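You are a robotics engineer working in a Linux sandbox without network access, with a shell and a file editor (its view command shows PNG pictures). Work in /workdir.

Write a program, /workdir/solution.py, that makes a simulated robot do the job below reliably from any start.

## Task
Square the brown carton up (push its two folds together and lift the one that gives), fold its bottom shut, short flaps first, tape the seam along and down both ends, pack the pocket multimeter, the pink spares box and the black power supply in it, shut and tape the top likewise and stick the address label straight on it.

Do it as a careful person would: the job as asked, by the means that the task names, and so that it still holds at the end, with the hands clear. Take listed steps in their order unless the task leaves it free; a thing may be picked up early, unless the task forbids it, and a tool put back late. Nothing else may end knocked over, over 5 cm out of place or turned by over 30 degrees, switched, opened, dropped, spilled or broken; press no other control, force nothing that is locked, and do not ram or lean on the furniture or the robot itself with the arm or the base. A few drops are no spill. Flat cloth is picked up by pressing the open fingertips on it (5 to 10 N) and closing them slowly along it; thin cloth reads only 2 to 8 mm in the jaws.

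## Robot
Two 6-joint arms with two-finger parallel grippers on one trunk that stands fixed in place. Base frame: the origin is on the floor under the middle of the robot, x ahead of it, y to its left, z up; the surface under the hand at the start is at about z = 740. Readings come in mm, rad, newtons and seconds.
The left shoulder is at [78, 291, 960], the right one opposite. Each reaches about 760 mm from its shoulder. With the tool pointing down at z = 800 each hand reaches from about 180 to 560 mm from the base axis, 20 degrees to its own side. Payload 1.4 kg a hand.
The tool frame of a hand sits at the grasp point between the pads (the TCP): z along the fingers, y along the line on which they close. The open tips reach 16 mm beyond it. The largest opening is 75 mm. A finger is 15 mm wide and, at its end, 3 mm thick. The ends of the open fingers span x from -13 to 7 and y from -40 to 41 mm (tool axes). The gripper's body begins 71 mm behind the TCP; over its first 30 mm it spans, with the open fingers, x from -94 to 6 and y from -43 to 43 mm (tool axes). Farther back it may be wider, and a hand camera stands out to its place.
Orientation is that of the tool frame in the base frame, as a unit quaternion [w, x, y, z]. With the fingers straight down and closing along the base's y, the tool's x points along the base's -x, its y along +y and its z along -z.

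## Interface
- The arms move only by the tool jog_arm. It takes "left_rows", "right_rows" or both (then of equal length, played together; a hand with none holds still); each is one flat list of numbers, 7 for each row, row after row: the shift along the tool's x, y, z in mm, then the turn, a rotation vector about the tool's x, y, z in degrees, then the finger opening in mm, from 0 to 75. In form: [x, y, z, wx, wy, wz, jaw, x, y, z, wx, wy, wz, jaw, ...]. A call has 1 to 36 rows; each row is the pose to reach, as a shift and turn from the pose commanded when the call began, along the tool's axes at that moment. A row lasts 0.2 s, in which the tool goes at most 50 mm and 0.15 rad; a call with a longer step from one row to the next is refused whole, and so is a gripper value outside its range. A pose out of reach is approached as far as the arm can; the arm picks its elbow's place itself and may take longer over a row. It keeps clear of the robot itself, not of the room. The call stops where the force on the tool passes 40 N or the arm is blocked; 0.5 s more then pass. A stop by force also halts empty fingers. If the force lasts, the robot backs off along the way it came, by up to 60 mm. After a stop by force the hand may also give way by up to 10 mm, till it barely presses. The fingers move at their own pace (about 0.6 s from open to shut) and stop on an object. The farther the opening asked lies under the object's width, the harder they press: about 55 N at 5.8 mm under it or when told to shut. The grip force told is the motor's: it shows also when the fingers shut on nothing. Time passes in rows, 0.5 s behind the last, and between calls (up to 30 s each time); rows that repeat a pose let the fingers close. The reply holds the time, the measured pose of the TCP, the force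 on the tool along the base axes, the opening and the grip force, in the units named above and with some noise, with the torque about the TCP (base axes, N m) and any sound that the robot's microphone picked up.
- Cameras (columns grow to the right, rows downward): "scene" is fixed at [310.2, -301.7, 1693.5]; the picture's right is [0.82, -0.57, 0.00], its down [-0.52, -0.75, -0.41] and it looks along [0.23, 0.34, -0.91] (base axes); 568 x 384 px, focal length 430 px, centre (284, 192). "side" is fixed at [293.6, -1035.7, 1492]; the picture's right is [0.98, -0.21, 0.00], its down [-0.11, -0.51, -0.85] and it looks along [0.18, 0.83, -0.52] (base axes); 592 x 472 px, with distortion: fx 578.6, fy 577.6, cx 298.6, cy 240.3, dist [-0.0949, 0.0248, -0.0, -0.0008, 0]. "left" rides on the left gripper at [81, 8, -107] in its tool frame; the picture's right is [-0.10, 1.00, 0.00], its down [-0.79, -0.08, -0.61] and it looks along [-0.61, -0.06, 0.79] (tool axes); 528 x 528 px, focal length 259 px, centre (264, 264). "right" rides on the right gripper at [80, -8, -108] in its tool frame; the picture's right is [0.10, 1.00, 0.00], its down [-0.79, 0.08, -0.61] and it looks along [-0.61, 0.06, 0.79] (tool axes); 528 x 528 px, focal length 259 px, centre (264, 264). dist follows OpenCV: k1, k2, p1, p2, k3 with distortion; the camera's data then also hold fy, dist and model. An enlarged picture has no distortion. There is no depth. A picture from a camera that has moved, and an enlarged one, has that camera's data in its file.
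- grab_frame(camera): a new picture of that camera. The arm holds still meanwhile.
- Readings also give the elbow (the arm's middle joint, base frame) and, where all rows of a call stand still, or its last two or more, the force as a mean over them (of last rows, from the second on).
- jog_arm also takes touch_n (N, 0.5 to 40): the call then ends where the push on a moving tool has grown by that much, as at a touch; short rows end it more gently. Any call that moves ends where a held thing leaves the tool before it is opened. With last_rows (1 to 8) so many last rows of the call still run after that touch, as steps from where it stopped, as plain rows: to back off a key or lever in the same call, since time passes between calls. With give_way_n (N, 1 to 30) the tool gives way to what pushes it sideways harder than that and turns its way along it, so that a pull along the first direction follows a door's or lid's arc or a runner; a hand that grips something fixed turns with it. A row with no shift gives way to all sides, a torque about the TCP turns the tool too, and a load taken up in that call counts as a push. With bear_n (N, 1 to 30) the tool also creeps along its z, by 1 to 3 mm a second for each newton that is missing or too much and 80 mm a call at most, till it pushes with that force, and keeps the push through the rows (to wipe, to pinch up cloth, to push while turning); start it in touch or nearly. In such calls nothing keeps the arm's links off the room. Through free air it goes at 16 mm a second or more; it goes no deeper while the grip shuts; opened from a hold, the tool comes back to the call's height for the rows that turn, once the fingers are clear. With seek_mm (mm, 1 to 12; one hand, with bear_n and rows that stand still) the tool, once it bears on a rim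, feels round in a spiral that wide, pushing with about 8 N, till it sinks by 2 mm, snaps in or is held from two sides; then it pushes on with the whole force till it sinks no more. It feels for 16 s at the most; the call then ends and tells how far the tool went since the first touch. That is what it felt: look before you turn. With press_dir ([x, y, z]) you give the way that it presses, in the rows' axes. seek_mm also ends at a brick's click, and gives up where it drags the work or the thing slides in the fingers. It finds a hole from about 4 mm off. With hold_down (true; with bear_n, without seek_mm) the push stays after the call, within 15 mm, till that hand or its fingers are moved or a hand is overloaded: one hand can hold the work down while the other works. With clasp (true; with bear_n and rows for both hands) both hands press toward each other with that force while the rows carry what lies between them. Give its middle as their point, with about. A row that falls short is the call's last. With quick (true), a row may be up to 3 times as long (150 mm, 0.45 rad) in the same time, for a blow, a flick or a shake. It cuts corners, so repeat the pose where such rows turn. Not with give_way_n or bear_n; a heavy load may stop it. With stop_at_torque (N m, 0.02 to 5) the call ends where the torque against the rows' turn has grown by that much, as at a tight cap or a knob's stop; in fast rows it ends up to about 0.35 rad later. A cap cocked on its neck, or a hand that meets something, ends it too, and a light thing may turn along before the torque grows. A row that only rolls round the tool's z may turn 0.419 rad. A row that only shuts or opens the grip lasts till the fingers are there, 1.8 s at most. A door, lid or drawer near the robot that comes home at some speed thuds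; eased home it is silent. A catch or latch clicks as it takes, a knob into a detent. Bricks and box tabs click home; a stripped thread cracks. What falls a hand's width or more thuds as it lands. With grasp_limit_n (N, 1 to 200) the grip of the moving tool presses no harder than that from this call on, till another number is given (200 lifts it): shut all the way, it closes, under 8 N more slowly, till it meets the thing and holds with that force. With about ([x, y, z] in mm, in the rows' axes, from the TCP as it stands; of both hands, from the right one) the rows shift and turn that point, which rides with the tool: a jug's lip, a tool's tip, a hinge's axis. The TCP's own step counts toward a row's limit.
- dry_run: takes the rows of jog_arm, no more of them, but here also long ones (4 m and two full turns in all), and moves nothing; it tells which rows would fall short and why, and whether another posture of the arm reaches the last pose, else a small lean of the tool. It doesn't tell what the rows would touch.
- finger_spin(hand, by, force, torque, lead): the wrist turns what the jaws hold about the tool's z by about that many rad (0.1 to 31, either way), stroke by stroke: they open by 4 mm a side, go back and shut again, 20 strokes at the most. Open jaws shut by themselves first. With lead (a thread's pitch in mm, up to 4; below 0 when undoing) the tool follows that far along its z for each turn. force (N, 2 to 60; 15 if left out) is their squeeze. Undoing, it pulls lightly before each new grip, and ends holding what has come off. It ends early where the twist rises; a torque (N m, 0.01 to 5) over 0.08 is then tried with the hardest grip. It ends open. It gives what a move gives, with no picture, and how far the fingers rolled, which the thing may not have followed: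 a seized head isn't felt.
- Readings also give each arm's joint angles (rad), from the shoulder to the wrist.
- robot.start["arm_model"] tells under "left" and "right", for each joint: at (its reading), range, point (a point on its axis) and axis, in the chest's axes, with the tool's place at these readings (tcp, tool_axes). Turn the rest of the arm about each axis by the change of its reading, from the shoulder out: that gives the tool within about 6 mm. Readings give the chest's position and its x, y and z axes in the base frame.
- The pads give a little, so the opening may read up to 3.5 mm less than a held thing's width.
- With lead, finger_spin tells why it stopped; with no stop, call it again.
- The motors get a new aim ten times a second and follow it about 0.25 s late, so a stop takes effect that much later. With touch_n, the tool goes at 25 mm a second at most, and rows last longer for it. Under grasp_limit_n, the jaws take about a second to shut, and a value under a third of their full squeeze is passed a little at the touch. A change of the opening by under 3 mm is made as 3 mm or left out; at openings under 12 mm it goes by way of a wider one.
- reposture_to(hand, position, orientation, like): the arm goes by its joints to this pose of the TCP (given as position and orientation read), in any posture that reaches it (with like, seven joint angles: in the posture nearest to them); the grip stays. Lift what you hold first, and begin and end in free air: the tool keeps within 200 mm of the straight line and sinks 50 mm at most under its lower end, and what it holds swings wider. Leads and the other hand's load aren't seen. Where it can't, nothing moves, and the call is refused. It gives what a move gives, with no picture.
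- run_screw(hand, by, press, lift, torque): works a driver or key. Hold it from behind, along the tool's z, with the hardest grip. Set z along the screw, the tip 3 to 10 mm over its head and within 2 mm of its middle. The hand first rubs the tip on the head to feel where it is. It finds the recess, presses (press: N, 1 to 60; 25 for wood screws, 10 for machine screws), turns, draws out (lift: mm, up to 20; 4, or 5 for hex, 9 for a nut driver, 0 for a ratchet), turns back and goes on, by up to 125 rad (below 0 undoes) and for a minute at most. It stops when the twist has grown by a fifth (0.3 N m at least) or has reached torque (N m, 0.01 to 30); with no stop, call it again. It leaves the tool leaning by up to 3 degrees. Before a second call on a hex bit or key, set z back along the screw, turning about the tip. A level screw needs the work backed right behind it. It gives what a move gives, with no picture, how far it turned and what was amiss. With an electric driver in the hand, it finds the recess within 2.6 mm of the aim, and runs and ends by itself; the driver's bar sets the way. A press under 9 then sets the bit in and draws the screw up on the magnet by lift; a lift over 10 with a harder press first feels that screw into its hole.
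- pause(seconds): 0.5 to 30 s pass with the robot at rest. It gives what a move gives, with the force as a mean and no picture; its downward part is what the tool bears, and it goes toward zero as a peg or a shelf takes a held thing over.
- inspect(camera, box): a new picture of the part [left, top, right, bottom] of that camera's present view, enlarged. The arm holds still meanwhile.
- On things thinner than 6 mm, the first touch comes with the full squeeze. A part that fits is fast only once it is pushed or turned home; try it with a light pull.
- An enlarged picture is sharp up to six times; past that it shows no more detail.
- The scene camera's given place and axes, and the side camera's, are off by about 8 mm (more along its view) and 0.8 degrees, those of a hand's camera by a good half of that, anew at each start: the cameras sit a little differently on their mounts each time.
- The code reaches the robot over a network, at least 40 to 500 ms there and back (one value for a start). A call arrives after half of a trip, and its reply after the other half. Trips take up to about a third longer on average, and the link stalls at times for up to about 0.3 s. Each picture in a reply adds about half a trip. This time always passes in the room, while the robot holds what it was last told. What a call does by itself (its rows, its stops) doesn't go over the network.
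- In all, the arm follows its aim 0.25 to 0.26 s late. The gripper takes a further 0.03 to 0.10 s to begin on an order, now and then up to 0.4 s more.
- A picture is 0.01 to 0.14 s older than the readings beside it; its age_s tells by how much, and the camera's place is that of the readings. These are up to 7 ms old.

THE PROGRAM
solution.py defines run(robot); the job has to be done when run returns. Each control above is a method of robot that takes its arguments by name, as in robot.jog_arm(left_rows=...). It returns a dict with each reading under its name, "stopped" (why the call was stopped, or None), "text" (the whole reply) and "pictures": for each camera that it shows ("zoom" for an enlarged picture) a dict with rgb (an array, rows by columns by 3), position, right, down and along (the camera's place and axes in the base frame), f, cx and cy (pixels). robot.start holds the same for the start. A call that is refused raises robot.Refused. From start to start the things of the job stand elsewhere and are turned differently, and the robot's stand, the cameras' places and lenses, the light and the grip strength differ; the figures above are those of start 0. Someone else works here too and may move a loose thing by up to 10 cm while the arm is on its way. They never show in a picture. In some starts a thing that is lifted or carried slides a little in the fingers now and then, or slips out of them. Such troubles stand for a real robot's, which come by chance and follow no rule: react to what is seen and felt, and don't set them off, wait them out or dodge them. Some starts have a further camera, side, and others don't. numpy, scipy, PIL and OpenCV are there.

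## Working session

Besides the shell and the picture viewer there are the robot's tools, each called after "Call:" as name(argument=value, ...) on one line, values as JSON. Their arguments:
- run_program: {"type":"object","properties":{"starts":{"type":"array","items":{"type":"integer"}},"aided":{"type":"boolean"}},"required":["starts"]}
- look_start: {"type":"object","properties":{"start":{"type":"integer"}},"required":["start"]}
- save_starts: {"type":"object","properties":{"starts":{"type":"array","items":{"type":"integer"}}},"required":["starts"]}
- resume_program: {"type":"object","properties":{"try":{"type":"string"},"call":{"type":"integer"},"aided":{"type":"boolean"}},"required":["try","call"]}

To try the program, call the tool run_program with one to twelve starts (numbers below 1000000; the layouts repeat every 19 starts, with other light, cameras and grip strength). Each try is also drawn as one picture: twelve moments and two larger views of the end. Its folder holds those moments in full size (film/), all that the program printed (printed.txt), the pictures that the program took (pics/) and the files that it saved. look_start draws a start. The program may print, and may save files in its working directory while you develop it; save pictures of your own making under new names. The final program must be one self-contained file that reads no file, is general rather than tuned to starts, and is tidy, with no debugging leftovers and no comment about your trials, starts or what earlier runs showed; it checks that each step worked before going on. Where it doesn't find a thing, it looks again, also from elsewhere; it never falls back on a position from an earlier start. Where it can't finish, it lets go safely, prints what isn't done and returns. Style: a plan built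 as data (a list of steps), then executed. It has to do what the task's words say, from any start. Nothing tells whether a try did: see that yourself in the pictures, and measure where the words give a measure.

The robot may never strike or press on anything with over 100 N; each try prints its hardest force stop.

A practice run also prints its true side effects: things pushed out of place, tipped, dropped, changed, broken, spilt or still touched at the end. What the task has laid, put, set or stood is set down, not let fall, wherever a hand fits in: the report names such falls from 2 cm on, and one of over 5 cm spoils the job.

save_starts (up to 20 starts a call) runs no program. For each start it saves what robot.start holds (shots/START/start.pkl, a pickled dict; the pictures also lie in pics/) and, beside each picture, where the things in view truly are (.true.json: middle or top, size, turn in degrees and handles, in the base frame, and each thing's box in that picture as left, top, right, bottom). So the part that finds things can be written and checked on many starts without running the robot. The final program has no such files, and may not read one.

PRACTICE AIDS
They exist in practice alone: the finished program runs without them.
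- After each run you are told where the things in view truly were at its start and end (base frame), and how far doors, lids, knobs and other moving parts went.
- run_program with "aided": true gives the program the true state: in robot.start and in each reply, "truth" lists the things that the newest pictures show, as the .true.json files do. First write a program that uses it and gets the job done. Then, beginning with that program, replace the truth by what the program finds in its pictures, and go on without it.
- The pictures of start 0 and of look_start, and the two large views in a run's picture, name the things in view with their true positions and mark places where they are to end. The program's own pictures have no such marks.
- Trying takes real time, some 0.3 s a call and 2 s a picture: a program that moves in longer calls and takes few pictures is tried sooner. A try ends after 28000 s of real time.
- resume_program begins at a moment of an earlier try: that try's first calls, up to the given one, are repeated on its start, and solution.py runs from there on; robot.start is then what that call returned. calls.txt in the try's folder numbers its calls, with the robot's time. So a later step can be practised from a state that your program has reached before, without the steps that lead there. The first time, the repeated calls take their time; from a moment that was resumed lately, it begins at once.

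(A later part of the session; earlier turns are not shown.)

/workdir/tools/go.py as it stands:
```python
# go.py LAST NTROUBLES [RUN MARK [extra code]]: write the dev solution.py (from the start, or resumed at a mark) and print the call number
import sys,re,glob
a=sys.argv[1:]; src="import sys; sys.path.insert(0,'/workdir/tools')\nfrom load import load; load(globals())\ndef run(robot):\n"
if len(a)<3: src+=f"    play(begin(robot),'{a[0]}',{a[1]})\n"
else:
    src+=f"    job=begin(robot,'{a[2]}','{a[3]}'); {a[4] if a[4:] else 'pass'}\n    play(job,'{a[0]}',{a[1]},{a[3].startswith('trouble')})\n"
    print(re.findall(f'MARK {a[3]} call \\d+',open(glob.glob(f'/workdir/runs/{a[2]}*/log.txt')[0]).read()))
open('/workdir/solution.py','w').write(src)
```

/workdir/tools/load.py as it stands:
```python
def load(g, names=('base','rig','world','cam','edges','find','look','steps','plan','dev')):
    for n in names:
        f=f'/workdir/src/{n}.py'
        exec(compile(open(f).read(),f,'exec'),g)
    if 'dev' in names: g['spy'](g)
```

```bash
cd /workdir && cat src/base.py src/rig.py
```

```text
import collections
import contextlib
import copy
import functools
import itertools
import math
import re
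import numpy as np
import cv2
from scipy.optimize import least_squares
from scipy.sparse import coo_matrix
from scipy.sparse.csgraph import connected_components
from scipy.spatial.distance import cdist
from scipy.spatial.transform import Rotation

TABLE = 740.0
UP = np.array([0.0, 0.0, 1.0])
SIDES = ("left", "right")


def vec(*a):
    return np.array(a, float)


def norm(v):
    return math.sqrt(np.dot(v, v))


def unit(v):
    return np.asarray(v, float) / norm(v)


def cross(a, b):
    return vec(a[1] * b[2] - a[2] * b[1], a[2] * b[0] - a[0] * b[2], a[0] * b[1] - a[1] * b[0])


def cos(deg):
    return math.cos(math.radians(deg))


def sin(deg):
    return math.sin(math.radians(deg))


def rot(axis, deg):
    return Rotation.from_rotvec(unit(axis) * math.radians(deg)).as_matrix()


def rotvec(R):
    return Rotation.from_matrix(R).as_rotvec()


def from_rotvec(w):
    return Rotation.from_rotvec(w).as_matrix()


def from_quat(q):
    return Rotation.from_quat([q[1], q[2], q[3], q[0]]).as_matrix()


def to_quat(R):
    x, y, z, w = Rotation.from_matrix(R).as_quat()
    return [float(w), float(x), float(y), float(z)]


def frame(z, x=None, y=None):
    """Tool axes with the fingers along z and its x (or y) as near as can be to the given one."""
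    z = unit(z)
    if x is None:
        x = cross(y, z)
    x = unit(np.asarray(x, float) - z * np.dot(x, z))
    return np.column_stack([x, cross(z, x), z])


def heading(deg):
    a = math.radians(deg)
    return vec(math.cos(a), math.sin(a), 0)


def bearing(v):
    return math.degrees(math.atan2(v[1], v[0]))


def wrap(deg, period=360.0):
    return (deg + period / 2) % period - period / 2


UPPER, FORE, FORE_BEND, WRIST, HAND, CRANK = 264.0, 252.2, 0.2402, 73.7, 166.6, 43.5
LIMITS = np.array([[-2.58, 3.01], [-1.535, 2.059], [0.035, 3.054], [-1.535, 1.535], [0.035, 3.106], [-2.059, 2.059]])


def joints_for(side, p, R, zero=0.0):
    """Joint angles (elbow up) for a tool pose, and their least distance from a limit (below 0: out of reach)."""
    s = 1.0 if side == "left" else -1.0
    w = p - R[:, 2] * HAND - R[:, 0] * CRANK - vec(60, 300 * s, 960)
    phi = math.atan2(w[1], w[0])
    r, n = vec(math.cos(phi), math.sin(phi), 0), vec(-math.sin(phi), math.cos(phi), 0)
    z = R[:, 2]
    pitch = math.atan2(z @ r, z[2]) % (2 * math.pi)
    link = r * math.sin(pitch) + UP * math.cos(pitch)
    yaw = math.asin(max(-1.0, min(1.0, z @ n)))
    a, b = w @ r - 20 - WRIST * math.sin(pitch), w[2] - WRIST * math.cos(pitch)
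    d = math.hypot(a, b)
    c = (d * d - UPPER ** 2 - FORE ** 2) / (2 * UPPER * FORE)
    bend = math.acos(max(-1.0, min(1.0, c)))
    j2 = math.atan2(a, b) - math.atan2(FORE * math.sin(bend), UPPER + FORE * math.cos(bend))
    j3 = bend + FORE_BEND
    x0 = cross(n, link)
    roll = math.atan2(cross(x0, R[:, 0]) @ z, x0 @ R[:, 0])
    q = vec(-s * phi, j2, j3, pitch - j2 - j3, math.pi / 2 + s * yaw, -s * roll)
    room = min(np.min(q - zero - LIMITS[:, 0]), np.min(LIMITS[:, 1] - q + zero), (UPPER + FORE - d) / 60.0)
    return q, room
class Trouble(Exception):
    """A step did not work out."""


class Pose:
    def __init__(self, p, R=np.eye(3)):
        self.p, self.R = np.array(p, float), np.array(R, float)

    def __matmul__(self, other):
        if isinstance(other, Pose):
            return Pose(self.p + self.R @ other.p, self.R @ other.R)
        return np.asarray(other, float) @ self.R.T + self.p

    def __add__(self, shift):
        return Pose(self.p + shift, self.R)

    def __sub__(self, shift):
        return Pose(self.p - shift, self.R)

    def inv(self):
        return Pose(-self.R.T @ self.p, self.R.T)

    def toward(self, other, t):
        return Pose(self.p + (other.p - self.p) * t, self.R @ from_rotvec(rotvec(self.R.T @ other.R) * t))

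    def turned(self, axis, deg, about=None):
        about = self.p if about is None else about
        Q = rot(axis, deg)
        return Pose(about + Q @ (self.p - about), Q @ self.R)

    def gap(self, other):
        """Distance (mm) and angle (degrees) to another pose."""
        return norm(other.p - self.p), math.degrees(norm(rotvec(self.R.T @ other.R)))


ORIGIN, TIP = Pose((0, 0, 0)), Pose((3, 0, 16))
SPRINGS = vec(330, 280, 250, 11.5, 14, 10)
PLAY = np.radians(vec(0.035, 0.035, 0.035, 0.4, 0.4, 0.4))
FOOT_LEAN = np.radians(vec(0, -0.85, 0))
SWEEP = vec(500, 500, 400, 260, 200, 120)


def shoulder(side):
    return vec(60, 300 if side == "left" else -300, 960)


def pose_for(side, q):
    """The pose of the TCP at these joint angles."""
    s = 1.0 if side == "left" else -1.0
    r, n = heading(math.degrees(-s * q[0])), heading(math.degrees(-s * q[0]) + 90)
    fore, pitch, yaw = q[1] + q[2] - FORE_BEND, q[1] + q[2] + q[3], s * (q[4] - math.pi / 2)
    link = r * math.sin(pitch) + UP * math.cos(pitch)
    w = (shoulder(side) + r * (20 + UPPER * math.sin(q[1]) + FORE * math.sin(fore))
         + UP * (UPPER * math.cos(q[1]) + FORE * math.cos(fore)) + link * WRIST)
    z = link * math.cos(yaw) + n * math.sin(yaw)
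    x0 = cross(n, link)
    x = x0 * math.cos(q[5]) - s * cross(z, x0) * math.sin(q[5])
    return Pose(w + z * HAND + x * CRANK, np.column_stack([x, cross(z, x), z]))


def own_weight(side, q):
    """The torques (N m) that the arm's own weight puts on its joints."""
    s = 1.0 if side == "left" else -1.0
    upper, fore, pitch = UPPER * math.sin(q[1]), FORE * math.sin(q[1] + q[2] - FORE_BEND), q[1] + q[2] + q[3]
    yaw = s * (q[4] - math.pi / 2)
    hand = (WRIST + 50 * math.cos(yaw)) * math.sin(pitch)
    return vec(0, 2.95 * upper + 1.72 * fore + hand, 1.72 * fore + hand, hand, 50 * s * math.sin(yaw) * math.cos(pitch), 0) / 102


def jacobian(side, q, tool=TIP):
    """Shift (m) and turn (rad) of the working point for a radian of each joint."""
    at, columns = pose_for(side, q) @ tool, []
    for k in range(6):
        near = pose_for(side, q + np.eye(6)[k] * 1e-4) @ tool
        D = near.R @ at.R.T
        columns.append(vec(*(near.p - at.p) / 1000, D[2, 1], D[0, 2], D[1, 0]) / 1e-4)
    return np.column_stack(columns)


class Flaws:
    """How an arm differs from its readings: the joints' zeros, the place of its foot and the slip of its camera."""
    SPREAD = vec(0.012, 0.012, 0.015, 0.05, 0.025, 0.03, 11, 3, 3, 0.005, 0.005, 0.004, 3, 3, 9, 0.006, 0.006, 0.006)

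    def __init__(self, side, x=np.zeros(18)):
        x, foot = x * self.SPREAD, Pose(shoulder(side))
        self.side, self.zero, self.slip = side, x[:6], Pose(x[12:15], from_rotvec(x[15:]))
        self.base = foot @ Pose(x[6:9], from_rotvec(x[9:12] + FOOT_LEAN)) @ foot.inv()

    def true(self, read, strain=lambda q: 0.0):
        """The TCP as it truly is when the motors tell read."""
        q = joints_for(self.side, read.p, read.R)[0] + self.zero
        return self.base @ pose_for(self.side, q + PLAY * (own_weight(self.side, q) - strain(q)))

    def joints(self, tcp):
        """The true joint angles for a pose of the TCP, and the room left to their limits."""
        tcp = self.base.inv() @ tcp
        return joints_for(self.side, tcp.p, tcp.R, self.zero)


class Hand:
    """One arm: its working point (tool), where that is to be (goal) and what it is to exert there (push)."""

    def __init__(self, side, rig):
        self.side, self.rig = side, rig
        self.tool, self.load, self.held, self.carried = TIP, None, None, None
        self.flaws, self.push, self.bias = Flaws(side), np.zeros(3), np.zeros(6)
        self.aim, self.goal, self.astray = self.read, self.pose, False
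        self.jaw = float(np.clip(self.width, 0, 75))

    @property
    def other(self):
        return self.rig.right if self is self.rig.left else self.rig.left

    @property
    def read(self):
        """The TCP as the motors tell it."""
        return Pose(self.rig.now[self.side + "_position"], from_quat(self.rig.now[self.side + "_orientation"]))

    @property
    def pose(self):
        """The working point as it truly is."""
        return self.flaws.true(self.read, lambda q: self.strain(q, self.push)) @ self.tool

    @property
    def width(self):
        return self.rig.now[self.side + "_grip_width"]

    @property
    def force(self):
        return np.array(self.rig.now[self.side + "_force"])

    @property
    def miss(self):
        return self.pose.p - self.goal.p

    def use(self, tool, load=None):
        """Work with another point of the hand; load is the weight (N) it carries and its place from that point."""
        self.goal = self.goal @ self.tool.inv() @ tool
        self.tool, self.load, self.bias = tool, load, np.zeros(6)

    def joints(self, pose):
        return self.flaws.joints(pose @ self.tool.inv())[0]

    def posed(self, q):
        return self.flaws.base @ pose_for(self.side, q) @ self.tool

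    def reach(self, pose):
        return self.flaws.joints(pose @ self.tool.inv())[1]

    def balls(self, pose=None, jaw=None):
        return arm_balls(self.side, (pose or self.goal) @ self.tool.inv(), self.jaw if jaw is None else jaw, self.carried)

    def room(self, pose, jaw=None, but=(), alone=False):
        """How far the arm would be from the things around it and, unless alone, from the other arm."""
        balls = self.balls(pose, jaw)
        room = clearance(balls, self.rig.things(*but))
        room = min(room, np.min(balls[:-FOREARM_BALLS, 0] - balls[:-FOREARM_BALLS, 3]) - TRUNK_FRONT)
        return room if alone else min(room, apart(balls, self.other.balls()) - 10)

    def ease(self, pose, jaw=None, axes=np.eye(3), near=None, **things):
        """Turn a pose about its working point no more than it takes to be in reach and clear of things."""
        boxes = [b for group in {**self.rig.world, **things}.values() for b in group if b.distance(pose.p) < 420]
        turned = lambda w: Pose(pose.p, pose.R @ from_rotvec(w @ axes))

        def lacks(w):
            balls = self.balls(turned(w), jaw)
            need = np.minimum(0.16 * np.linalg.norm(balls[:, :3] - pose.p, axis=1) - 4, 15) + balls[:, 3]
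            room = np.min([b.distance(balls[:, :3]) for b in boxes], axis=0)
            return np.concatenate([w * 8, [100 * max(0.0, 0.17 - self.reach(turned(w)))], np.maximum(need - room, 0)])

        first = np.zeros(len(axes)) if near is None else axes @ rotvec(pose.R.T @ near.R)
        return turned(least_squares(lacks, first, x_scale=0.1, max_nfev=25, ftol=1e-3).x)

    def strain(self, q, push):
        """The joint torques that it takes to exert push and to bear the load."""
        if not self.load and not push.any():
            return np.zeros(6)
        weight, place = self.load or (0.0, np.zeros(3))
        torque = cross((pose_for(self.side, q) @ self.tool).R @ place / 1000, UP * weight)
        return jacobian(self.side, q, self.tool).T @ vec(*push + UP * weight, *torque)

    def command(self, goal, push):
        """The TCP pose to ask for, so that the springy joints leave the working point at goal."""
        q = self.joints(goal)
        give = self.strain(q, push) * (1 / SPRINGS + PLAY) - PLAY * own_weight(self.side, q)
        return pose_for(self.side, q - self.flaws.zero + self.bias + give)

    def trim(self, *held, gain=0.9):
        """Correct for what the hand missed its goal by, except along the directions in which something holds it."""
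        for n in held:
            self.goal = self.goal + n * (n @ self.miss)
        q = self.joints(self.goal)
        J = jacobian(self.side, q, self.tool)
        slip = vec(*-self.miss / 1000, *rotvec(self.goal.R @ self.pose.R.T))
        free = np.eye(6) - sum(np.outer(vec(*n, 0, 0, 0), vec(*n, 0, 0, 0)) for n in held)
        give = free @ (J / SPRINGS) @ J.T @ free
        self.bias = self.bias + gain * J.T @ np.linalg.solve(give + np.eye(6) * 1e-5, free @ slip) / SPRINGS


class Rig:
    """The robot, moved by poses in the base frame."""

    def __init__(self, robot):
        self.robot, self.now = robot, robot.start
        self.left, self.right = Hand("left", self), Hand("right", self)
        self.hands = {"left": self.left, "right": self.right}
        self.world = {"table": [TABLE_TOP], "stand": STAND}

    def things(self, *but):
        return [box for name, boxes in self.world.items() if name not in but for box in boxes]

    def go(self, *keys, speed=200.0, turn=40.0, rest=2, **options):
        """Move through keys ({side: pose, side_push: force, side_jaw: opening}); returns why it stopped, or None."""
        hands = [h for s, h in self.hands.items() if any(k.startswith(s) for key in keys for k in key)]
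        rows = {h.side: [] for h in hands}
        last = {h.side: h.aim for h in hands}
        for key in keys:
            ends = {h.side: (key.get(h.side, h.goal), key.get(h.side + "_push", h.push)) for h in hands}
            gaps = [h.goal.gap(ends[h.side][0]) for h in hands]
            parts = max([1] + [math.ceil(max(d / 120, a / 25)) for d, a in gaps])
            for k in range(1, parts + 1):
                aims = {h.side: h.command(h.goal.toward(ends[h.side][0], k / parts),
                                          h.push + (ends[h.side][1] - h.push) * k / parts) for h in hands}
                step, swing = min(48.0, key.get("speed", speed) * 0.2), min(8.2, key.get("turn", turn) * 0.2)
                n = max([key.get("rows", 1)] + [math.ceil(max(d / step, a / swing) - 1e-6)
                                                for d, a in (last[s].gap(aims[s]) for s in aims)])
                for h in hands:
                    jaw = key.get(h.side + "_jaw", h.jaw)
                    rows[h.side] += [(last[h.side].toward(aims[h.side], (i + 1) / n), jaw) for i in range(n)]
                last = aims
            for h in hands:
                h.goal, h.push = ends[h.side]
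                h.jaw = key.get(h.side + "_jaw", h.jaw)
        return self.play({s: r + r[-1:] * rest for s, r in rows.items()}, **options)

    def move(self, *keys, **options):
        why = self.go(*keys, **options)
        if why:
            raise Trouble(f"a hand was stopped: {why}")

    def play(self, rows, **options):
        for first in range(0, max(len(r) for r in rows.values()), 36):
            args = {}
            for s, r in rows.items():
                back, flat = self.hands[s].aim.inv(), []
                for pose, jaw in r[first:first + 36]:
                    step = back @ pose
                    flat += [*step.p, *np.degrees(rotvec(step.R)), np.clip(jaw, 0, 75)]
                args[s + "_rows"] = [round(float(x), 4) for x in flat]
            self.now = self.robot.jog_arm(**args, **options)
            short = [float(a) + 100 * float(b) for a, b in re.findall(r"short by ([\d.]+) mm and ([\d.]+) rad", self.now["text"])]
            why = self.now["stopped"] or ("out of reach" if max(short, default=0) > 9 else None)
            for s, r in rows.items():
                hand = self.hands[s]
                hand.astray = hand.astray or bool(why or short)
                hand.aim = hand.read if why else r[first:first + 36][-1][0]
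                if why:
                    hand.push, hand.bias = np.zeros(3), np.zeros(6)
                    hand.goal = hand.pose
            if why:
                return why
        return None

    def way(self, side, goal, jaw):
        """Poses that lead the hand to goal through free air: trees grown in the joints from both ends, then straightened."""
        hand, dice = self.hands[side], np.random.default_rng(0)
        jaw = max(jaw, hand.jaw)
        ends = [hand.joints(p) for p in (hand.goal, goal)]
        rooms = [hand.room(p, jaw) - 2 for p in (hand.goal, goal)]
        length = lambda a, b: np.linalg.norm((a - b) * SWEEP, axis=-1)
        steps = lambda a, b: np.linspace(a, b, 2 + int(length(a, b) / 18))[1:]

        def free(q):
            needs = [max(r, r * math.exp(-length(q, e) / 120)) + 0.08 * length(q, e) for r, e in zip(rooms, ends)]
            return hand.room(hand.posed(q), jaw) >= min(22.0, *needs)

        def grow(tree, to):
            route = min(tree, key=lambda route: length(route[-1], to))
            for q in itertools.takewhile(free, steps(route[-1], to)):
                route = route + [q]
                tree.append(route)
            return route

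        trees = [[[q]] for q in ends]
        routes = [grow(trees[0], ends[1]), [ends[1]]]
        for k in itertools.count():
            if length(routes[0][-1], routes[1][-1]) < 1e-6:
                break
            if k > 1500:
                raise Trouble(f"no free way for the {side} hand")
            q = ends[0] + (ends[1] - ends[0]) * dice.uniform() + dice.normal(0, 0.25 + min(k, 300) / 600, 6)
            routes[k % 2] = grow(trees[k % 2], np.clip(q, LIMITS[:, 0] + 0.25, LIMITS[:, 1] - 0.15))
            routes[1 - k % 2] = grow(trees[1 - k % 2], routes[k % 2][-1])
        route = routes[0] + routes[1][-2::-1]
        for _ in range(40 if k else 0):
            i, j = sorted(dice.integers(0, len(route), 2))
            if j > i + 2 and all(free(q) for q in steps(route[i], route[j])):
                route[i + 1:j + 1] = list(steps(route[i], route[j]))
        return [hand.posed(q) for q in route[2:-1:2]] + [goal]

    def travel(self, side, goal, jaw=None, speed=230.0, **options):
        """Move one hand through free air."""
        hand = self.hands[side]
        jaw = hand.jaw if jaw is None else jaw
        hand.bias = np.zeros(6)
        keys = [{side: p, side + "_push": np.zeros(3), side + "_jaw": jaw} for p in self.way(side, goal, jaw)]
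        self.move(*keys, speed=speed, **options)
        if hand.astray:
            with contextlib.suppress(self.robot.Refused):
                self.now = self.robot.reposture_to(hand=side, position=hand.aim.p.tolist(), orientation=to_quat(hand.aim.R),
                                                   like=self.now[side + "_joint angles"])
                hand.astray = False

    def let_go(self, *sides):
        """Stop pushing, and leave the hands where they are."""
        for side in sides:
            self.hands[side].bias = np.zeros(6)
        self.go({**{s: Pose(self.hands[s].pose.p, self.hands[s].goal.R) for s in sides}, **{s + "_push": np.zeros(3) for s in sides}},
                speed=80, rest=0)

    def grip(self, side, opening, **options):
        return self.go({side + "_jaw": opening}, rest=1, **options)

    def pause(self, seconds=0.5):
        self.now = self.robot.pause(seconds=seconds)
```

```bash
cd /workdir && cat src/world.py src/look.py src/find.py
```

```text
class Box:
    def __init__(self, pose, size):
        self.pose, self.half = pose, np.array(size, float) / 2

    def distance(self, points):
        q = np.abs((points - self.pose.p) @ self.pose.R) - self.half
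        return np.linalg.norm(np.maximum(q, 0), axis=-1) + np.minimum(q.max(-1), 0)

    def at(self, place):
        return Box(place @ self.pose, 2 * self.half)


def block(pose, x, y, z):
    """A box given by its spans along the axes of a pose."""
    spans = np.array([x, y, z], float)
    return Box(pose @ Pose(spans.mean(1)), np.abs(spans[:, 1] - spans[:, 0]))


def level(p, yaw):
    return Pose(p, rot(UP, yaw))


def string_of_balls(a, b, radius, step=None, n=None):
    n = n or max(1, math.ceil(norm(np.subtract(b, a)) / (step or radius)))
    return np.column_stack([np.linspace(a, b, n + 1), np.full(n + 1, radius)])


@functools.lru_cache(None)
def hand_balls(side, jaw):
    """The hand as balls (x, y, z, radius) in the TCP's axes."""
    eye = (86, 8 if side == "left" else -8, -114)
    parts = [string_of_balls((-43, 0, -120), (-43, 0, -165), 34), string_of_balls((-10, 0, -135), eye, 8, 16), [(*eye, 19)]]
    for s in (-1, 1):
        for f in np.linspace(0, 1, 8):
            for y in (jaw / 2 + 1.5, jaw / 2 + 1.5 + 20 * f):
                parts.append(string_of_balls((6, s * y, 15 - 86 * f), (-7 - 86 * f, s * y, 15 - 86 * f), 1.5, 16))
        for y in (15, 42):
            parts.append(string_of_balls((-8, s * y, -86), (-80, s * y, -86), 15))
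    return np.vstack(parts)


def arm_balls(side, tcp, jaw, carried=None):
    """Hand, wrist and arm as balls in the base frame."""
    balls = hand_balls(side, round(jaw / 5) * 5)
    if carried is not None:
        balls = np.vstack([balls, carried])
    q = joints_for(side, tcp.p, tcp.R)[0]
    r = heading(math.degrees(q[0]) * (-1 if side == "left" else 1))
    along = lambda pitch: r * math.sin(pitch) + UP * math.cos(pitch)
    elbow = vec(60, 300 if side == "left" else -300, 960) + r * 20 + along(q[1]) * UPPER
    knuckle = tcp @ vec(-CRANK, 0, -HAND)
    link, out = along(q[1] + q[2] + q[3]), along(q[1] + q[2] + q[3] - math.pi / 2)
    wrist, motor = knuckle - link * WRIST, Pose(knuckle, np.column_stack([link, cross(out, link), out]))
    return np.vstack([carried_along(tcp, balls), carried_along(motor, MOTOR_BALLS),
                      string_of_balls(knuckle, wrist, 42, n=2), string_of_balls(wrist, elbow, 44, n=FOREARM_BALLS - 1)])


def clearance(balls, boxes):
    return min((np.min(b.distance(balls[:, :3]) - balls[:, 3]) for b in boxes), default=500.0)


def apart(balls, others):
    return np.min(cdist(balls[:, :3], others[:, :3]) - balls[:, 3:] - others[:, 3])


TABLE_TOP = block(ORIGIN, (-500, 1500), (-1500, 1500), (0, TABLE))
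STAND = [block(ORIGIN, (-300, 168), (-450, 450), (0, 884)), *(block(ORIGIN, (0, 120), (s * 245, s * 355), (0, 1005)) for s in (-1, 1))]
TRUNK_FRONT, FOREARM_BALLS = 95.0, 7
MOTOR_BALLS = np.array([(19 * cos(a), 19 * sin(a), z, 15) for a in range(0, 360, 60) for z in (52, 79)])

LONG, WIDE, HIGH, FLAP, CARD = 220.0, 150.0, 96.0, 76.0, 3.5
ON_FLAPS, ON_BOTTOM = HIGH + FLAP, HIGH + CARD


class Carton:
    """The opened carton. Its pose lies in the middle of its lower end, x to the right, z to its upper end;
    rim is the height of the upper creases, skew how far it is out of square, folded how far the upper flaps are bent in."""
    PLACES = {"left": (-1, 0), "right": (1, 0), "near": (0, -1), "far": (0, 1)}

    def __init__(self, pose, rim, skew=0.0, **folded):
        self.pose, self.rim, self.skew = pose, rim, skew
        self.folded = {**dict.fromkeys(self.PLACES, 0.0), **folded}
        self.u, self.t = pose.R[:, 0], cross(UP, pose.R[:, 0])
        self.stands, self.flat = pose.R[2, 2] > 0.7, min(self.folded["near"], self.folded["far"]) > 84
        self.place = level((*(pose @ vec(0, 0, rim - HIGH / 2))[:2], TABLE), bearing(self.u))

    def bent(self, **folded):
        return Carton(self.pose, self.rim, self.skew, **{**self.folded, **folded})

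    def moved(self, pose):
        return Carton(pose, self.rim, self.skew, **self.folded)

    def loose(self):
        """The flaps that have been bent and lie uppermost, unless they are held flat."""
        bent = [name for name, angle in self.folded.items() if angle > 15 and not self.flat]
        return [name for name in bent if name not in SIDES] or bent

    def at(self, x=0.0, y=0.0, z=0.0):
        return self.pose @ vec(x, y, self.rim + z)

    def holds(self, point):
        """Whether a point lies between the walls or the upright flaps."""
        return block(self.pose, (-LONG / 2, LONG / 2), (-WIDE / 2, WIDE / 2), (0, self.rim + FLAP)).distance(point) < 0

    def flap(self, name, angle=None):
        """A flap's pose: in the middle of its crease, y outward from its face, z toward its free edge."""
        (x, y), s, c = self.PLACES[name], sin(self.skew), cos(self.skew)
        out, up = self.pose.R @ vec(x * c, y - x * s, 0), self.pose.R[:, 2]
        upright = Pose(self.at(x * LONG / 2 + y * s * WIDE / 2, y * c * WIDE / 2, -CARD * abs(x)), frame(up, y=out))
        return upright.turned(cross(out, up), self.folded[name] if angle is None else angle)

    def leaf(self, name, angle=None):
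        half = (WIDE if self.PLACES[name][0] else LONG) / 2 - 3
        return block(self.flap(name, angle), (-half, half), (0, CARD), (0, FLAP))

    def boxes(self):
        parts = []
        for name, (x, _) in self.PLACES.items():
            crease, half, wall = self.flap(name, 0), (WIDE if x else LONG) / 2, HIGH - 2 * CARD * abs(x)
            parts.append(block(crease, (-half, half), (0, CARD), (-wall, 0)))
            if not (self.flat and x):
                parts.append(self.leaf(name))
            if self.rim == ON_FLAPS:
                parts.append(block(crease, (3 - half, half - 3), (0, CARD), (-wall - FLAP, -wall)))
        if self.rim == ON_BOTTOM:
            parts.append(block(self.pose, (-LONG / 2, LONG / 2), (-WIDE / 2, WIDE / 2), (0, 2 * CARD)))
        return parts


def lying(place, rim, skew=0.0):
    """The carton on its side with the upper end toward the robot; place is on the table under the middle of its walls."""
    return Carton(place @ Pose((0, rim - HIGH / 2, WIDE / 2 * cos(skew) + CARD), rot((1, 0, 0), 90)), rim, skew)


def flat_carton(place, opened=2.0):
    """The panels of the carton lying on its front wall; place is under the middle of that wall, x toward the right fold."""
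    boxes, corner = [], place @ Pose((-LONG / 2, 0, CARD + 1))
    for length, turn in ((LONG, opened), (WIDE, 180 - opened), (LONG, opened), (WIDE, 0)):
        crease = HIGH / 2 - (CARD if length == WIDE else 0)
        boxes.append(block(corner, (0, length), (-crease, crease), (-CARD, 0)))
        boxes += [block(corner, (3, length - 3), (s * crease, s * (crease + FLAP)), (-CARD, 0)) for s in (-1, 1)]
        corner = corner @ Pose((length, 0, 0), rot((0, -1, 0), turn))
    return boxes


def brick(x, y, z):
    return block(ORIGIN, (-x / 2, x / 2), (-y / 2, y / 2), (0, z))


def carried_along(place, balls):
    return np.column_stack([place @ balls[:, :3], balls[:, 3]])


FLAT, GUN, LABEL, LEAFLET = "flat carton", "tape gun", "address label", "leaflet"
METER, SPARES, SUPPLY = "pocket multimeter", "pink spares box", "black power supply"
ITEMS = {METER: (105.0, 55.0, 29.0), SPARES: (90.0, 50.0, 28.0), SUPPLY: (80.0, 45.0, 30.0)}
LABEL_HEIGHT, SHEET = 75.0, Pose((0, 0, 0), rot((-1, 0, 0), 28))
PINCH = Pose((0, -40, LABEL_HEIGHT))
LABEL_BALLS = np.vstack([string_of_balls(PINCH @ (x, 0, 0), PINCH @ (x, 85, -14), 18) for x in (-22, 22)])

# Each thing's axes start on the table: under an item's middle (x along it), the label's middle (y into the feeder),
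# the middle of the leaflet's foot (y backward) and the middle of the gun's roll (x toward its nose).
BODIES = {**{name: [brick(*size)] for name, size in ITEMS.items()},
          FLAT: [block(ORIGIN, (-110, 260), (-124, 124), (0, 13))],
          LABEL: [block(ORIGIN, (-60, 60), (-33, 85), (0, 76)), block(ORIGIN, (-39, 39), (-58, 0), (73, 77))],
          LEAFLET: [block(SHEET, (-210, 210), (0, 100), (0, 300))],
          GUN: [block(level((0, 0, 0), yaw), (-52, 52), (-24, 24), (0, 56)) for yaw in (0, 45, 90, 135)]
          + [block(ORIGIN, (-186, -55), (-37, -13), (0, 46)), block(level((0, 0, 0), -30), (50, 132), (-14, 24), (0, 58))]}
ROLLER, HANDLE = Pose((103.5, -61, 30)), vec(-88, -25.5, 26)
GUN_BALLS = np.vstack([[(28 * cos(a), 28 * sin(a), 30, 27) for a in range(0, 360, 45)],
                       string_of_balls((-175, -25, 30), (-60, -25, 30), 16), string_of_balls((104, -61, 10), (104, -61, 46), 12),
                       string_of_balls((88, -38, 8), (88, -38, 50), 7), string_of_balls((-55, -40, 3), (95, -60, 3), 5, 15)])


def item_balls(name):
    length, width, height = ITEMS[name]
    r = height / 2
    return np.vstack([string_of_balls((r - length / 2, y, r), (length / 2 - r, y, r), r) for y in (r - width / 2, width / 2 - r)])


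# How a thing is held: its width at the grip, the opening and the force for it, its shape, its working point and its load.
Hold = collections.namedtuple("Hold", "width opening force balls point load")
HOLDS = {**{name: Hold(size[1] - 2, size[1] + 20, 22, item_balls(name), ORIGIN, (1.0, UP * 15)) for name, size in ITEMS.items()},
         GUN: Hold(22, 60, 200, GUN_BALLS, ROLLER, (4.0, vec(-105, 50, -5))), LABEL: Hold(0, 14, 20, LABEL_BALLS, PINCH, None)}
EYE = Pose((81, 0, -107), rot((0, -1, 0), 20))
SURVEY = {"left": [(300, 200), (480, 240), (620, 150), (340, 0), (560, 20), (420, -150), (640, -130)],
          "right": [(430, -590), (600, -520), (300, -330), (640, -300), (400, -130), (640, -100), (500, 60)]}
UNKNOWN = [block(ORIGIN, (150, 1100), (-900, 900), (TABLE, TABLE + 90)),
           block(ORIGIN, (615, 1100), (-900, 900), (TABLE, TABLE + 280))]


def viewpoints(hand, target, distance, dice, slant=(0, 50), toward=(0, 360), count=10):
    """Free poses from which the hand's camera looks at a target; slant and toward are ranges for the line of sight."""
    poses = []
    for _ in range(1500):
        lean = dice.uniform(*slant)
        sight = heading(dice.uniform(*toward)) * sin(lean) - UP * cos(lean)
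        eye = Pose(target - sight * distance * dice.uniform(0.8, 1.2), frame(sight, x=heading(dice.uniform(0, 360)) + UP * 0.3))
        pose = eye @ EYE.inv() @ hand.tool
        if hand.reach(pose) > 0.25 and hand.room(pose, 75) > 25:
            poses.append(pose)
            if len(poses) == count:
                break
    return poses


def survey_poses(hand, dice):
    """Poses that show all of the hand's side of the table, with the joints as differently bent as can be, in a short round."""
    chosen = [hand.goal]
    for x, y in SURVEY[hand.side] * 2:
        bent = np.array([hand.joints(p) for p in chosen])
        novelty = lambda pose: np.min(np.linalg.norm((bent - hand.joints(pose)) * vec(1.3, 1, 1, 1, 1, 0.5), axis=1))
        chosen += sorted(viewpoints(hand, vec(x, y, TABLE), 380, dice, count=6), key=novelty)[-1:]
    route = [chosen.pop(0)]
    while chosen:
        chosen.sort(key=lambda pose: norm((hand.joints(pose) - hand.joints(route[-1])) * SWEEP))
        route.append(chosen.pop(0))
    return route[1:]


class Job:
    """The robot, and what is known about the things on the table."""

    def __init__(self, rig):
        self.rig, self.left, self.right = rig, rig.left, rig.right
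        self.places, self.box, self.dice, self.attempt = {}, None, np.random.default_rng(1), 0
        self.edge = self.brink = self.work = self.kept_free = self.gun_home = None
        self.doubted, self.taped, self.packed = set(), set(), {}
        self.tidy, self.labelled = False, 0

    def know(self, name, place):
        self.places[name], self.rig.world[name] = place, [b.at(place) for b in BODIES[name]]

    def know_carton(self, box):
        self.box, self.rig.world["carton"] = box, box.boxes()
        self.rig.world.pop(FLAT, None)
        self.doubted.discard(FLAT)

    def hold(self, hand, name, grip):
        """The hand has a thing in its fingers; grip is the TCP in the thing's axes."""
        self.rig.world.pop(name, None)
        hand.held, hand.carried = name, carried_along(grip.inv(), HOLDS[name].balls)
        hand.use(grip.inv() @ HOLDS[name].point, HOLDS[name].load)

    def still_holds(self, hand):
        return hand.width > HOLDS[hand.held].width - 10

    def see_held(self, hand):
        """Find how the thing lies in the fingers now, and go by that if it has slid."""
        if not self.still_holds(hand):
            raise Trouble(f"the {hand.held} has slipped out of the fingers")
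        grip = HOLDS[hand.held].point @ hand.tool.inv()
        sighting = locate_held(self.snapshot(hand.side, bare=True), CLOSE_LOOKS[hand.held], hand.pose @ hand.tool.inv(), grip)
        note("held", sighting.edges * 100, (sighting.found.inv() @ grip).p, np.degrees(rotvec(sighting.found.R.T @ grip.R))[1])
        if sighting.sure and max(grip.gap(sighting.found)) > 4:
            self.hold(hand, hand.held, sighting.found)

    def see_label_held(self):
        """Find, with the right hand's camera, how the label hangs in the left hand's fingers."""
        hand = self.left
        sighting, bends = locate_label([self.snapshot("right", bare=True)], hand.pose, 12)
        note("hangs", sighting.edges * 100, (hand.pose.inv() @ sighting.found).p, np.degrees(rotvec(hand.pose.R.T @ sighting.found.R))[2], bends)
        if not sighting.sure:
            raise Trouble("the label is not to be seen in the fingers")
        hand.use(hand.tool @ hand.pose.inv() @ sighting.found)

    def snapshot(self, side, bare=False):
        rig, hand = self.rig, self.rig.hands[side]
        picture = rig.robot.grab_frame(camera=side)["pictures"][side]
        balls = np.vstack([arm_balls(h.side, h.pose @ h.tool.inv(), h.width, None if bare else h.carried) for h in rig.hands.values()])
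        return View(picture, side, hand.read, hand.pose @ hand.tool.inv(), hand.flaws.slip, balls, rig.world.get("carton", ()))

    def step_back(self, side, target, distance, slant=(15, 50), toward=(0, 360)):
        """Bring a hand's camera to a near-by place from which the other arm does not hide the target."""
        hand = self.rig.hands[side]

        def cost(pose):
            sight = string_of_balls(target, (pose @ hand.tool.inv() @ EYE).p, 40)
            return norm((hand.joints(pose) - hand.joints(hand.goal)) * SWEEP) - 8 * min(apart(sight, hand.other.balls()), 30)

        poses = viewpoints(hand, target, distance, self.dice, slant, toward)
        if poses:
            self.rig.travel(side, min(poses, key=cost))

    def glances(self, target, distance, sides, afresh):
        """Views of a target and how widely to search them: from where the hands are, then from farther and farther off."""
        if not afresh:
            yield [self.snapshot(side) for side in sides], 120, 30
        for factor, reach, turn in ((1, 120, 30), (1.1, 160, 60), (1.3, 260, 180)):
            for side in sides:
                self.step_back(side, target, distance * factor)
            yield [self.snapshot(side) for side in sides], reach, turn

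    def see(self, name, *sides, afresh=False):
        """Find a thing anew; returns how far it is from where it was thought to be."""
        old, others = self.places[name], self.rig.things(name, "table")
        for views, reach, turn in self.glances(self.rig.world[name][0].pose.p, 380 if name == FLAT else 300, sides, afresh):
            sighting = locate(views, LOOKS[name], old, reach, turn, others)
            if sighting.sure:
                self.know(name, sighting.found)
                self.doubted.discard(name)
                return norm(np.multiply(old.gap(sighting.found), (1, 2)))
        raise Trouble(f"the {name} is not to be seen")

    def see_carton(self, *sides, afresh=False, or_else=(), trust=1.0):
        """Find the opened carton anew, as it is thought to be or else in one of the other given ways."""
        old, others = self.box, self.rig.things("carton", "table")
        for views, reach, turn in self.glances(old.place.p + UP * 110, 370, sides, afresh):
            sighting = max((locate_carton(views, box, reach, min(turn, 90), others, trust) for box in (old, *or_else)),
                           key=lambda s: s.merit)
            moved = norm(np.multiply(old.pose.gap(sighting.found.pose), (1, 2)))
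            if sighting.doubt < 1.2 and sighting.edges > (0.33 if moved > 10 else 0.25):
                self.know_carton(sighting.found)
                return moved
        raise Trouble("the carton is not to be seen")

    def in_place(self):
        """Whether the carton stands where the hands can work on it."""
        work, place = self.work[self.box.rim], self.box.place
        nearer = (work @ vec(-310, 0, 0) - place @ vec(-310, 0, 0))[0] if self.box.rim == ON_BOTTOM and len(self.taped) < 2 else 0
        return self.box.stands and max(np.divide(work.gap(place), (28, 10))) < 1 and nearer < 13

    def follow_carton(self, *sides):
        moved = self.see_carton(*sides)
        if moved > 10 and not self.in_place():
            raise Trouble("the carton has been moved")
        return moved

    def approach(self, keys_for, see):
        """Bring the hands to the first of some keys, look again from there, and follow if the thing has moved."""
        moved = math.inf
        for _ in range(5):
            keys = keys_for()
            sides = [side for side in SIDES if side in keys[0]]
            for side in sides:
                hand = self.rig.hands[side]
                if side == sides[0] and apart(hand.balls(keys[0][side]), hand.other.balls()) < 12:
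                    park(self, hand.other.side)
                self.rig.travel(side, keys[0][side], keys[0].get(side + "_jaw", 0))
            if moved < 10:
                return keys
            moved = see(*sides)
        raise Trouble("the thing does not stay in its place")


def survey(job):
    """Look the table over from many sides, learn from that how the arms differ from their readings, and find the things."""
    rig, views = job.rig, []
    rig.world["unknown"] = UNKNOWN
    park(job, *SIDES)
    for side in SIDES:
        for pose in survey_poses(rig.hands[side], job.dice):
            rig.travel(side, pose, 75)
            views.append(job.snapshot(side))
        park(job, side)
    flaws = calibrate(views)

    def find(name):
        for view in views:
            view.pose = view.place(flaws[view.side])
        x, y, *reach = ZONES[name]
        sighting = locate(views, LOOKS[name], level((x, y, TABLE), -90), reach, 90 if name in (*ITEMS, LEAFLET) else 180)
        if not sighting.sure:
            raise Trouble(f"the {name} is not to be seen")
        return sighting.found

    flat = find(FLAT)
    shape = lambda x: LOOKS[FLAT].at(flat @ level(x[:3], x[3]))
    (_, _, rise, _), _ = refine(best_views(views, shape(np.zeros(4)), 16), shape, np.zeros(4), (5, 5, 5, 1))
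    for side, hand in rig.hands.items():
        flaws[side].base = flaws[side].base - UP * rise
        hand.flaws = flaws[side]
        hand.goal = hand.pose
    for name in LOOKS:
        job.know(name, find(name))
    (job.edge, job.brink), job.gun_home = table_edges(views), job.places[GUN]
    del rig.world["unknown"]
LOOKS = {
    FLAT: Outline(flat_carton(ORIGIN), wood=np.add(border(330, 210, 10), (75, 0, 0))),
    METER: Outline([brick(100, 51, 24)], loop(rectangle(92, 45, 27)), step=7, yellow=border(99, 50, 24), black=border(50, 30, 27)),
    SPARES: Outline([brick(90, 50, 28)], step=7, pink=border(84, 45, 28)),
    SUPPLY: Outline([brick(78, 43, 28.5)], step=7, black=border(68, 34, 28.5), wood=border(100, 66, 28.5)),
    LABEL: Outline(lines=loop(rectangle(77, 116, LABEL_HEIGHT)), step=7, white=border(68, 106, LABEL_HEIGHT),
                   black=[(x, y, LABEL_HEIGHT) for x in (-50, 50) for y in range(-20, 80, 15)]),
    GUN: Outline([block(ORIGIN, (-186, -62), (-36, -15), (17, 43))], step=9,
                 lines=loop(circle(UP * 55, 37, 24)) + loop(circle(UP * 55, 53.7, 32)) + loop(circle(vec(103, -61, 57), 12, 10)),
                 orange=circle(UP * 55, 45, 10), blue=circle(UP * 55, 26, 6) + [(x, -25, 45) for x in range(-175, -70, 15)]),
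    LEAFLET: Outline(lines=loop([SHEET @ (x, 0, z) for x, z in ((-210, 0), (210, 0), (210, 300), (-210, 300))]),
                     white=[(x, 8, 10) for x in range(-200, 201, 25)],
                     wood=[(x, -14, 0) for x in range(-200, 201, 50)] + [(x, 8, 10) for x in (-230, -220, 220, 230)] * 2)}
INSIDE_LOOKS = {name: LOOKS[name].at(Pose(UP * 2 * CARD)) for name in ITEMS}
del INSIDE_LOOKS[SUPPLY].colours["wood"]
CLOSE_LOOKS = {**{name: Outline(LOOKS[name].boxes, loop(rectangle(92, 45, 27)) * (name == METER), step=3) for name in ITEMS},
               GUN: Outline(LOOKS[GUN].boxes, loop(circle(UP * 55, 37, 120)) + loop(circle(UP * 55, 53.7, 160)), step=2)}
ZONES = {**dict.fromkeys([*ITEMS, LABEL], (470, 80, 300, 300)),
         FLAT: (420, -150, 240, 280), GUN: (480, -480, 260, 280), LEAFLET: (700, -200, 220, 320)}


class Sighting:
    """Where a thing seems to be, how clear its edges and its colours are there, and how loosely the edges fix it."""

    def __init__(self, found, edges, colours, doubt):
        self.found, self.edges, self.colours, self.doubt = found, edges, colours, max(doubt[:3])
        self.merit = edges + colours - self.doubt / 5
        self.sure = edges > 0.27 and colours > (0.3 if edges < 0.75 else 0.1) and self.doubt < 1.2


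def best_views(views, outline, count=8):
    middle = outline.points.mean(0)
    return sorted(views, key=lambda v: -v.shows(outline.points, ()).mean() / norm(v.pose.p - middle))[:count]


def locate(views, outline, place, reach, turn, others=()):
    """Search and fit a rigid thing."""
    sightings = []
    for spot in [place] + search(views, outline, place, reach, turn):
        near, put = best_views(views, outline.at(spot)), lambda x: spot @ level((x[0], x[1], 0), x[2])
        x, doubt = refine(near, lambda x: outline.at(put(x)), (0, 0, 0), (6, 6, 4), others)
        sightings.append(Sighting(put(x), *clearness(near, outline.at(put(x)), others), doubt))
    return max(sightings, key=lambda s: s.merit)


def locate_held(view, outline, tcp, grip):
    """How a thing lies in the fingers, as the TCP in its axes: it can have slid along the pads and turned between them."""
    held, sightings = lambda x: Pose((x[0], x[3], x[1]), rot((0, 1, 0), x[2])) @ grip.inv(), []
    shape = lambda x: outline.at(tcp @ held(x))
    for seed in itertools.product((0, -9, 9), repeat=3):
        x, doubt = refine([view], shape, (*seed, 0), (3, 3, 3, 1), (), (12, 8, 5, 3, 2) if any(seed) else (5, 3, 2))
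        sightings.append(Sighting(held(x).inv(), clearness([view], shape(x))[0] - norm(x) / 150 + 0.18 * (not any(seed)), 1.0, doubt / 5))
    return max(sightings, key=lambda s: s.edges)


def locate_label(views, pinch, droop):
    """Fit the label as a strip that bends along its length: the pose of its pinched end, and its bends."""
    end = lambda x: pinch @ level(x[:3], x[3])

    def shape(x):
        spine = [end(x).turned(-end(x).R[:, 0], x[4]) @ Pose((0, -57 - PINCH.p[1], 0))]
        for bend in (*x[5:], 0):
            spine.append(spine[-1] @ Pose((0, 38, 0), rot((-1, 0, 0), bend)))
        rim = [p @ vec(38, 0, 0) for p in spine] + [p @ vec(-38, 0, 0) for p in spine[::-1]]
        return Outline(lines=loop(rim), step=5, white=[p @ vec(side, y, 0) for p in spine[:-1] for side in (-34, 34) for y in (10, 28)])

    fits = []
    for across, along, yaw in itertools.product((0, -10, 10), (0, -8, 8), (0, -12, 12)):
        x = (across, along, 0, yaw, 0, droop, droop / 4)
        for widths in ((9, 6, 4), (4, 3), (2, 1.5)):
            x, doubt = refine(views, shape, x, (5, 5, 1, 4, 2, 6, 5), (), widths)
        fits.append((Sighting(end(x), *clearness(views, shape(x)), doubt / 3), x[4:]))
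        if fits[-1][0].edges > 0.78:
            break
    return max(fits, key=lambda fit: fit[0].edges)


def carton_look(box, taped):
    return Outline(box.boxes(), [(box.at(-107, y, CARD), box.at(107, y, CARD)) for y in (-24, 24) if taped], step=10)


def locate_carton(views, box, reach, turn, others=(), trust=1.0):
    """Search and fit the opened carton, with its skew and the angles of its upper flaps; trust is how sure those are."""
    stance, sightings = box.place.inv() @ box.pose, []
    spread = [6, 6, 3, 3] + [6 if name in box.loose() else 0.01 if box.flat else 2 for name in box.folded]
    for spot in [box.place] + search(views, carton_look(box.moved(stance), box.flat), box.place, reach, turn, 2):
        def put(x):
            place = spot @ level((x[0], x[1], 0), x[2])
            return Carton(place if box.stands else lying(place, box.rim, x[3]).pose, box.rim, x[3], **dict(zip(box.folded, x[4:])))

        shape = lambda x: carton_look(put(x), box.flat)
        x, _ = refine(views, shape, [0, 0, 0, box.skew, *box.folded.values()], spread, others, (7, 5, 4, 3))
        found = put(x).bent(**box.folded)
        for name in box.loose() if trust == 1 or box.folded["near"] > 36 else ("far", "near", *SIDES):
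            if name not in SIDES or found.folded["far"] < 15:
                found = found.bent(**{name: flap_angle(views, found, name, others, trust)})
        x, doubt = refine(views, shape, [*x[:4], *found.folded.values()], spread, others, (2.5, 2, 1.5, 1.2))
        sightings.append(Sighting(put(x), *clearness(views, shape(x), others), doubt))
    return max(sightings, key=lambda s: s.merit - box.place.gap(s.found.place)[0] / 2000)


def flap_angle(views, box, name, others, trust):
    """The angle at which the edges of a flap show best, its free edge above all; in doubt, the one that is expected."""
    others = [*others, *(b for b in box.boxes() if np.any(b.pose.p != box.leaf(name).pose.p))]

    def merit(angle):
        leaf = box.leaf(name, angle)
        end = Outline(lines=[leaf.pose @ (leaf.half * [(-1, y, 1), (1, y, 1)]) for y in (-1, 1)], step=8)
        shown = (clearness(views, end, [leaf, *others])[0] + clearness(views, Outline([leaf], step=8), others)[0]) / 1.5
        return shown - trust * np.clip(abs(angle - box.folded[name]) - 5, 0, 25) / 100

    return max(np.arange(0.0, 110.0 if name in SIDES else 71.0, 2.5), key=merit)


def tape_shows(view, box, points, outward):
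    """How much more orange these points of the seam are than the card beside them; nan where the view does not tell."""
    across = points + np.multiply.outer((-8, 8, -46, 46), box.t)[:, None]
    hue = view.sample(view.project(across), view.shade) @ (1, 0, -1)
    seen = np.all([view.shows(row, box.boxes()) for row in across], axis=0) & (unit(view.pose.p - points.mean(0)) @ outward > 0.25)
    return np.where(seen, hue[:2].min(0) - hue[2:].min(0), np.nan)


def table_edges(views):
    """How far ahead the table begins, and how far to the left it ends."""
    def wooden(low, size, share, axis):
        return np.quantile(plan(views, low, size, TABLE, ["wood"])["wood"][..., 0], share, axis=axis) > 0.4

    near = 130 + PIXEL * np.argmax(np.cumsum(0.5 - np.append(False, wooden(vec(130, -400), (200, 300), 0.5, 0))))
    return near, 150 + PIXEL * np.argmax(np.cumsum(wooden(vec(near + 20, 150), (190, 150), 0.75, 1) - 0.5))
```

```bash
cd /workdir && cp -r src old/src_062 && python3 tools/go.py label 3 && cat solution.py && cat tools/l.sh
```

```text
import sys; sys.path.insert(0,'/workdir/tools')
from load import load; load(globals())
def run(robot):
    play(begin(robot),'label',3)
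#!/bin/bash
# l.sh RUN [from-pattern] [to-pattern]: compact log
for d in /workdir/runs/$1*; do echo "== ${d##*/}"; sed -n "/${2:-.}/,/${3:-ZZZZ}/p" $d/log.txt | sed -E "s/ (${X:-lB|rB|fB|kB|lw})=[0-9-]+//g; s/ (kt|ft|lt|rt)=-?[0-3]\b//g; s/rip(, rip)+/rip+/; s/ +/ /g" | cut -c1-${W:-140}; grep -A14 Traceback $d/printed.txt | tail -5; done
```

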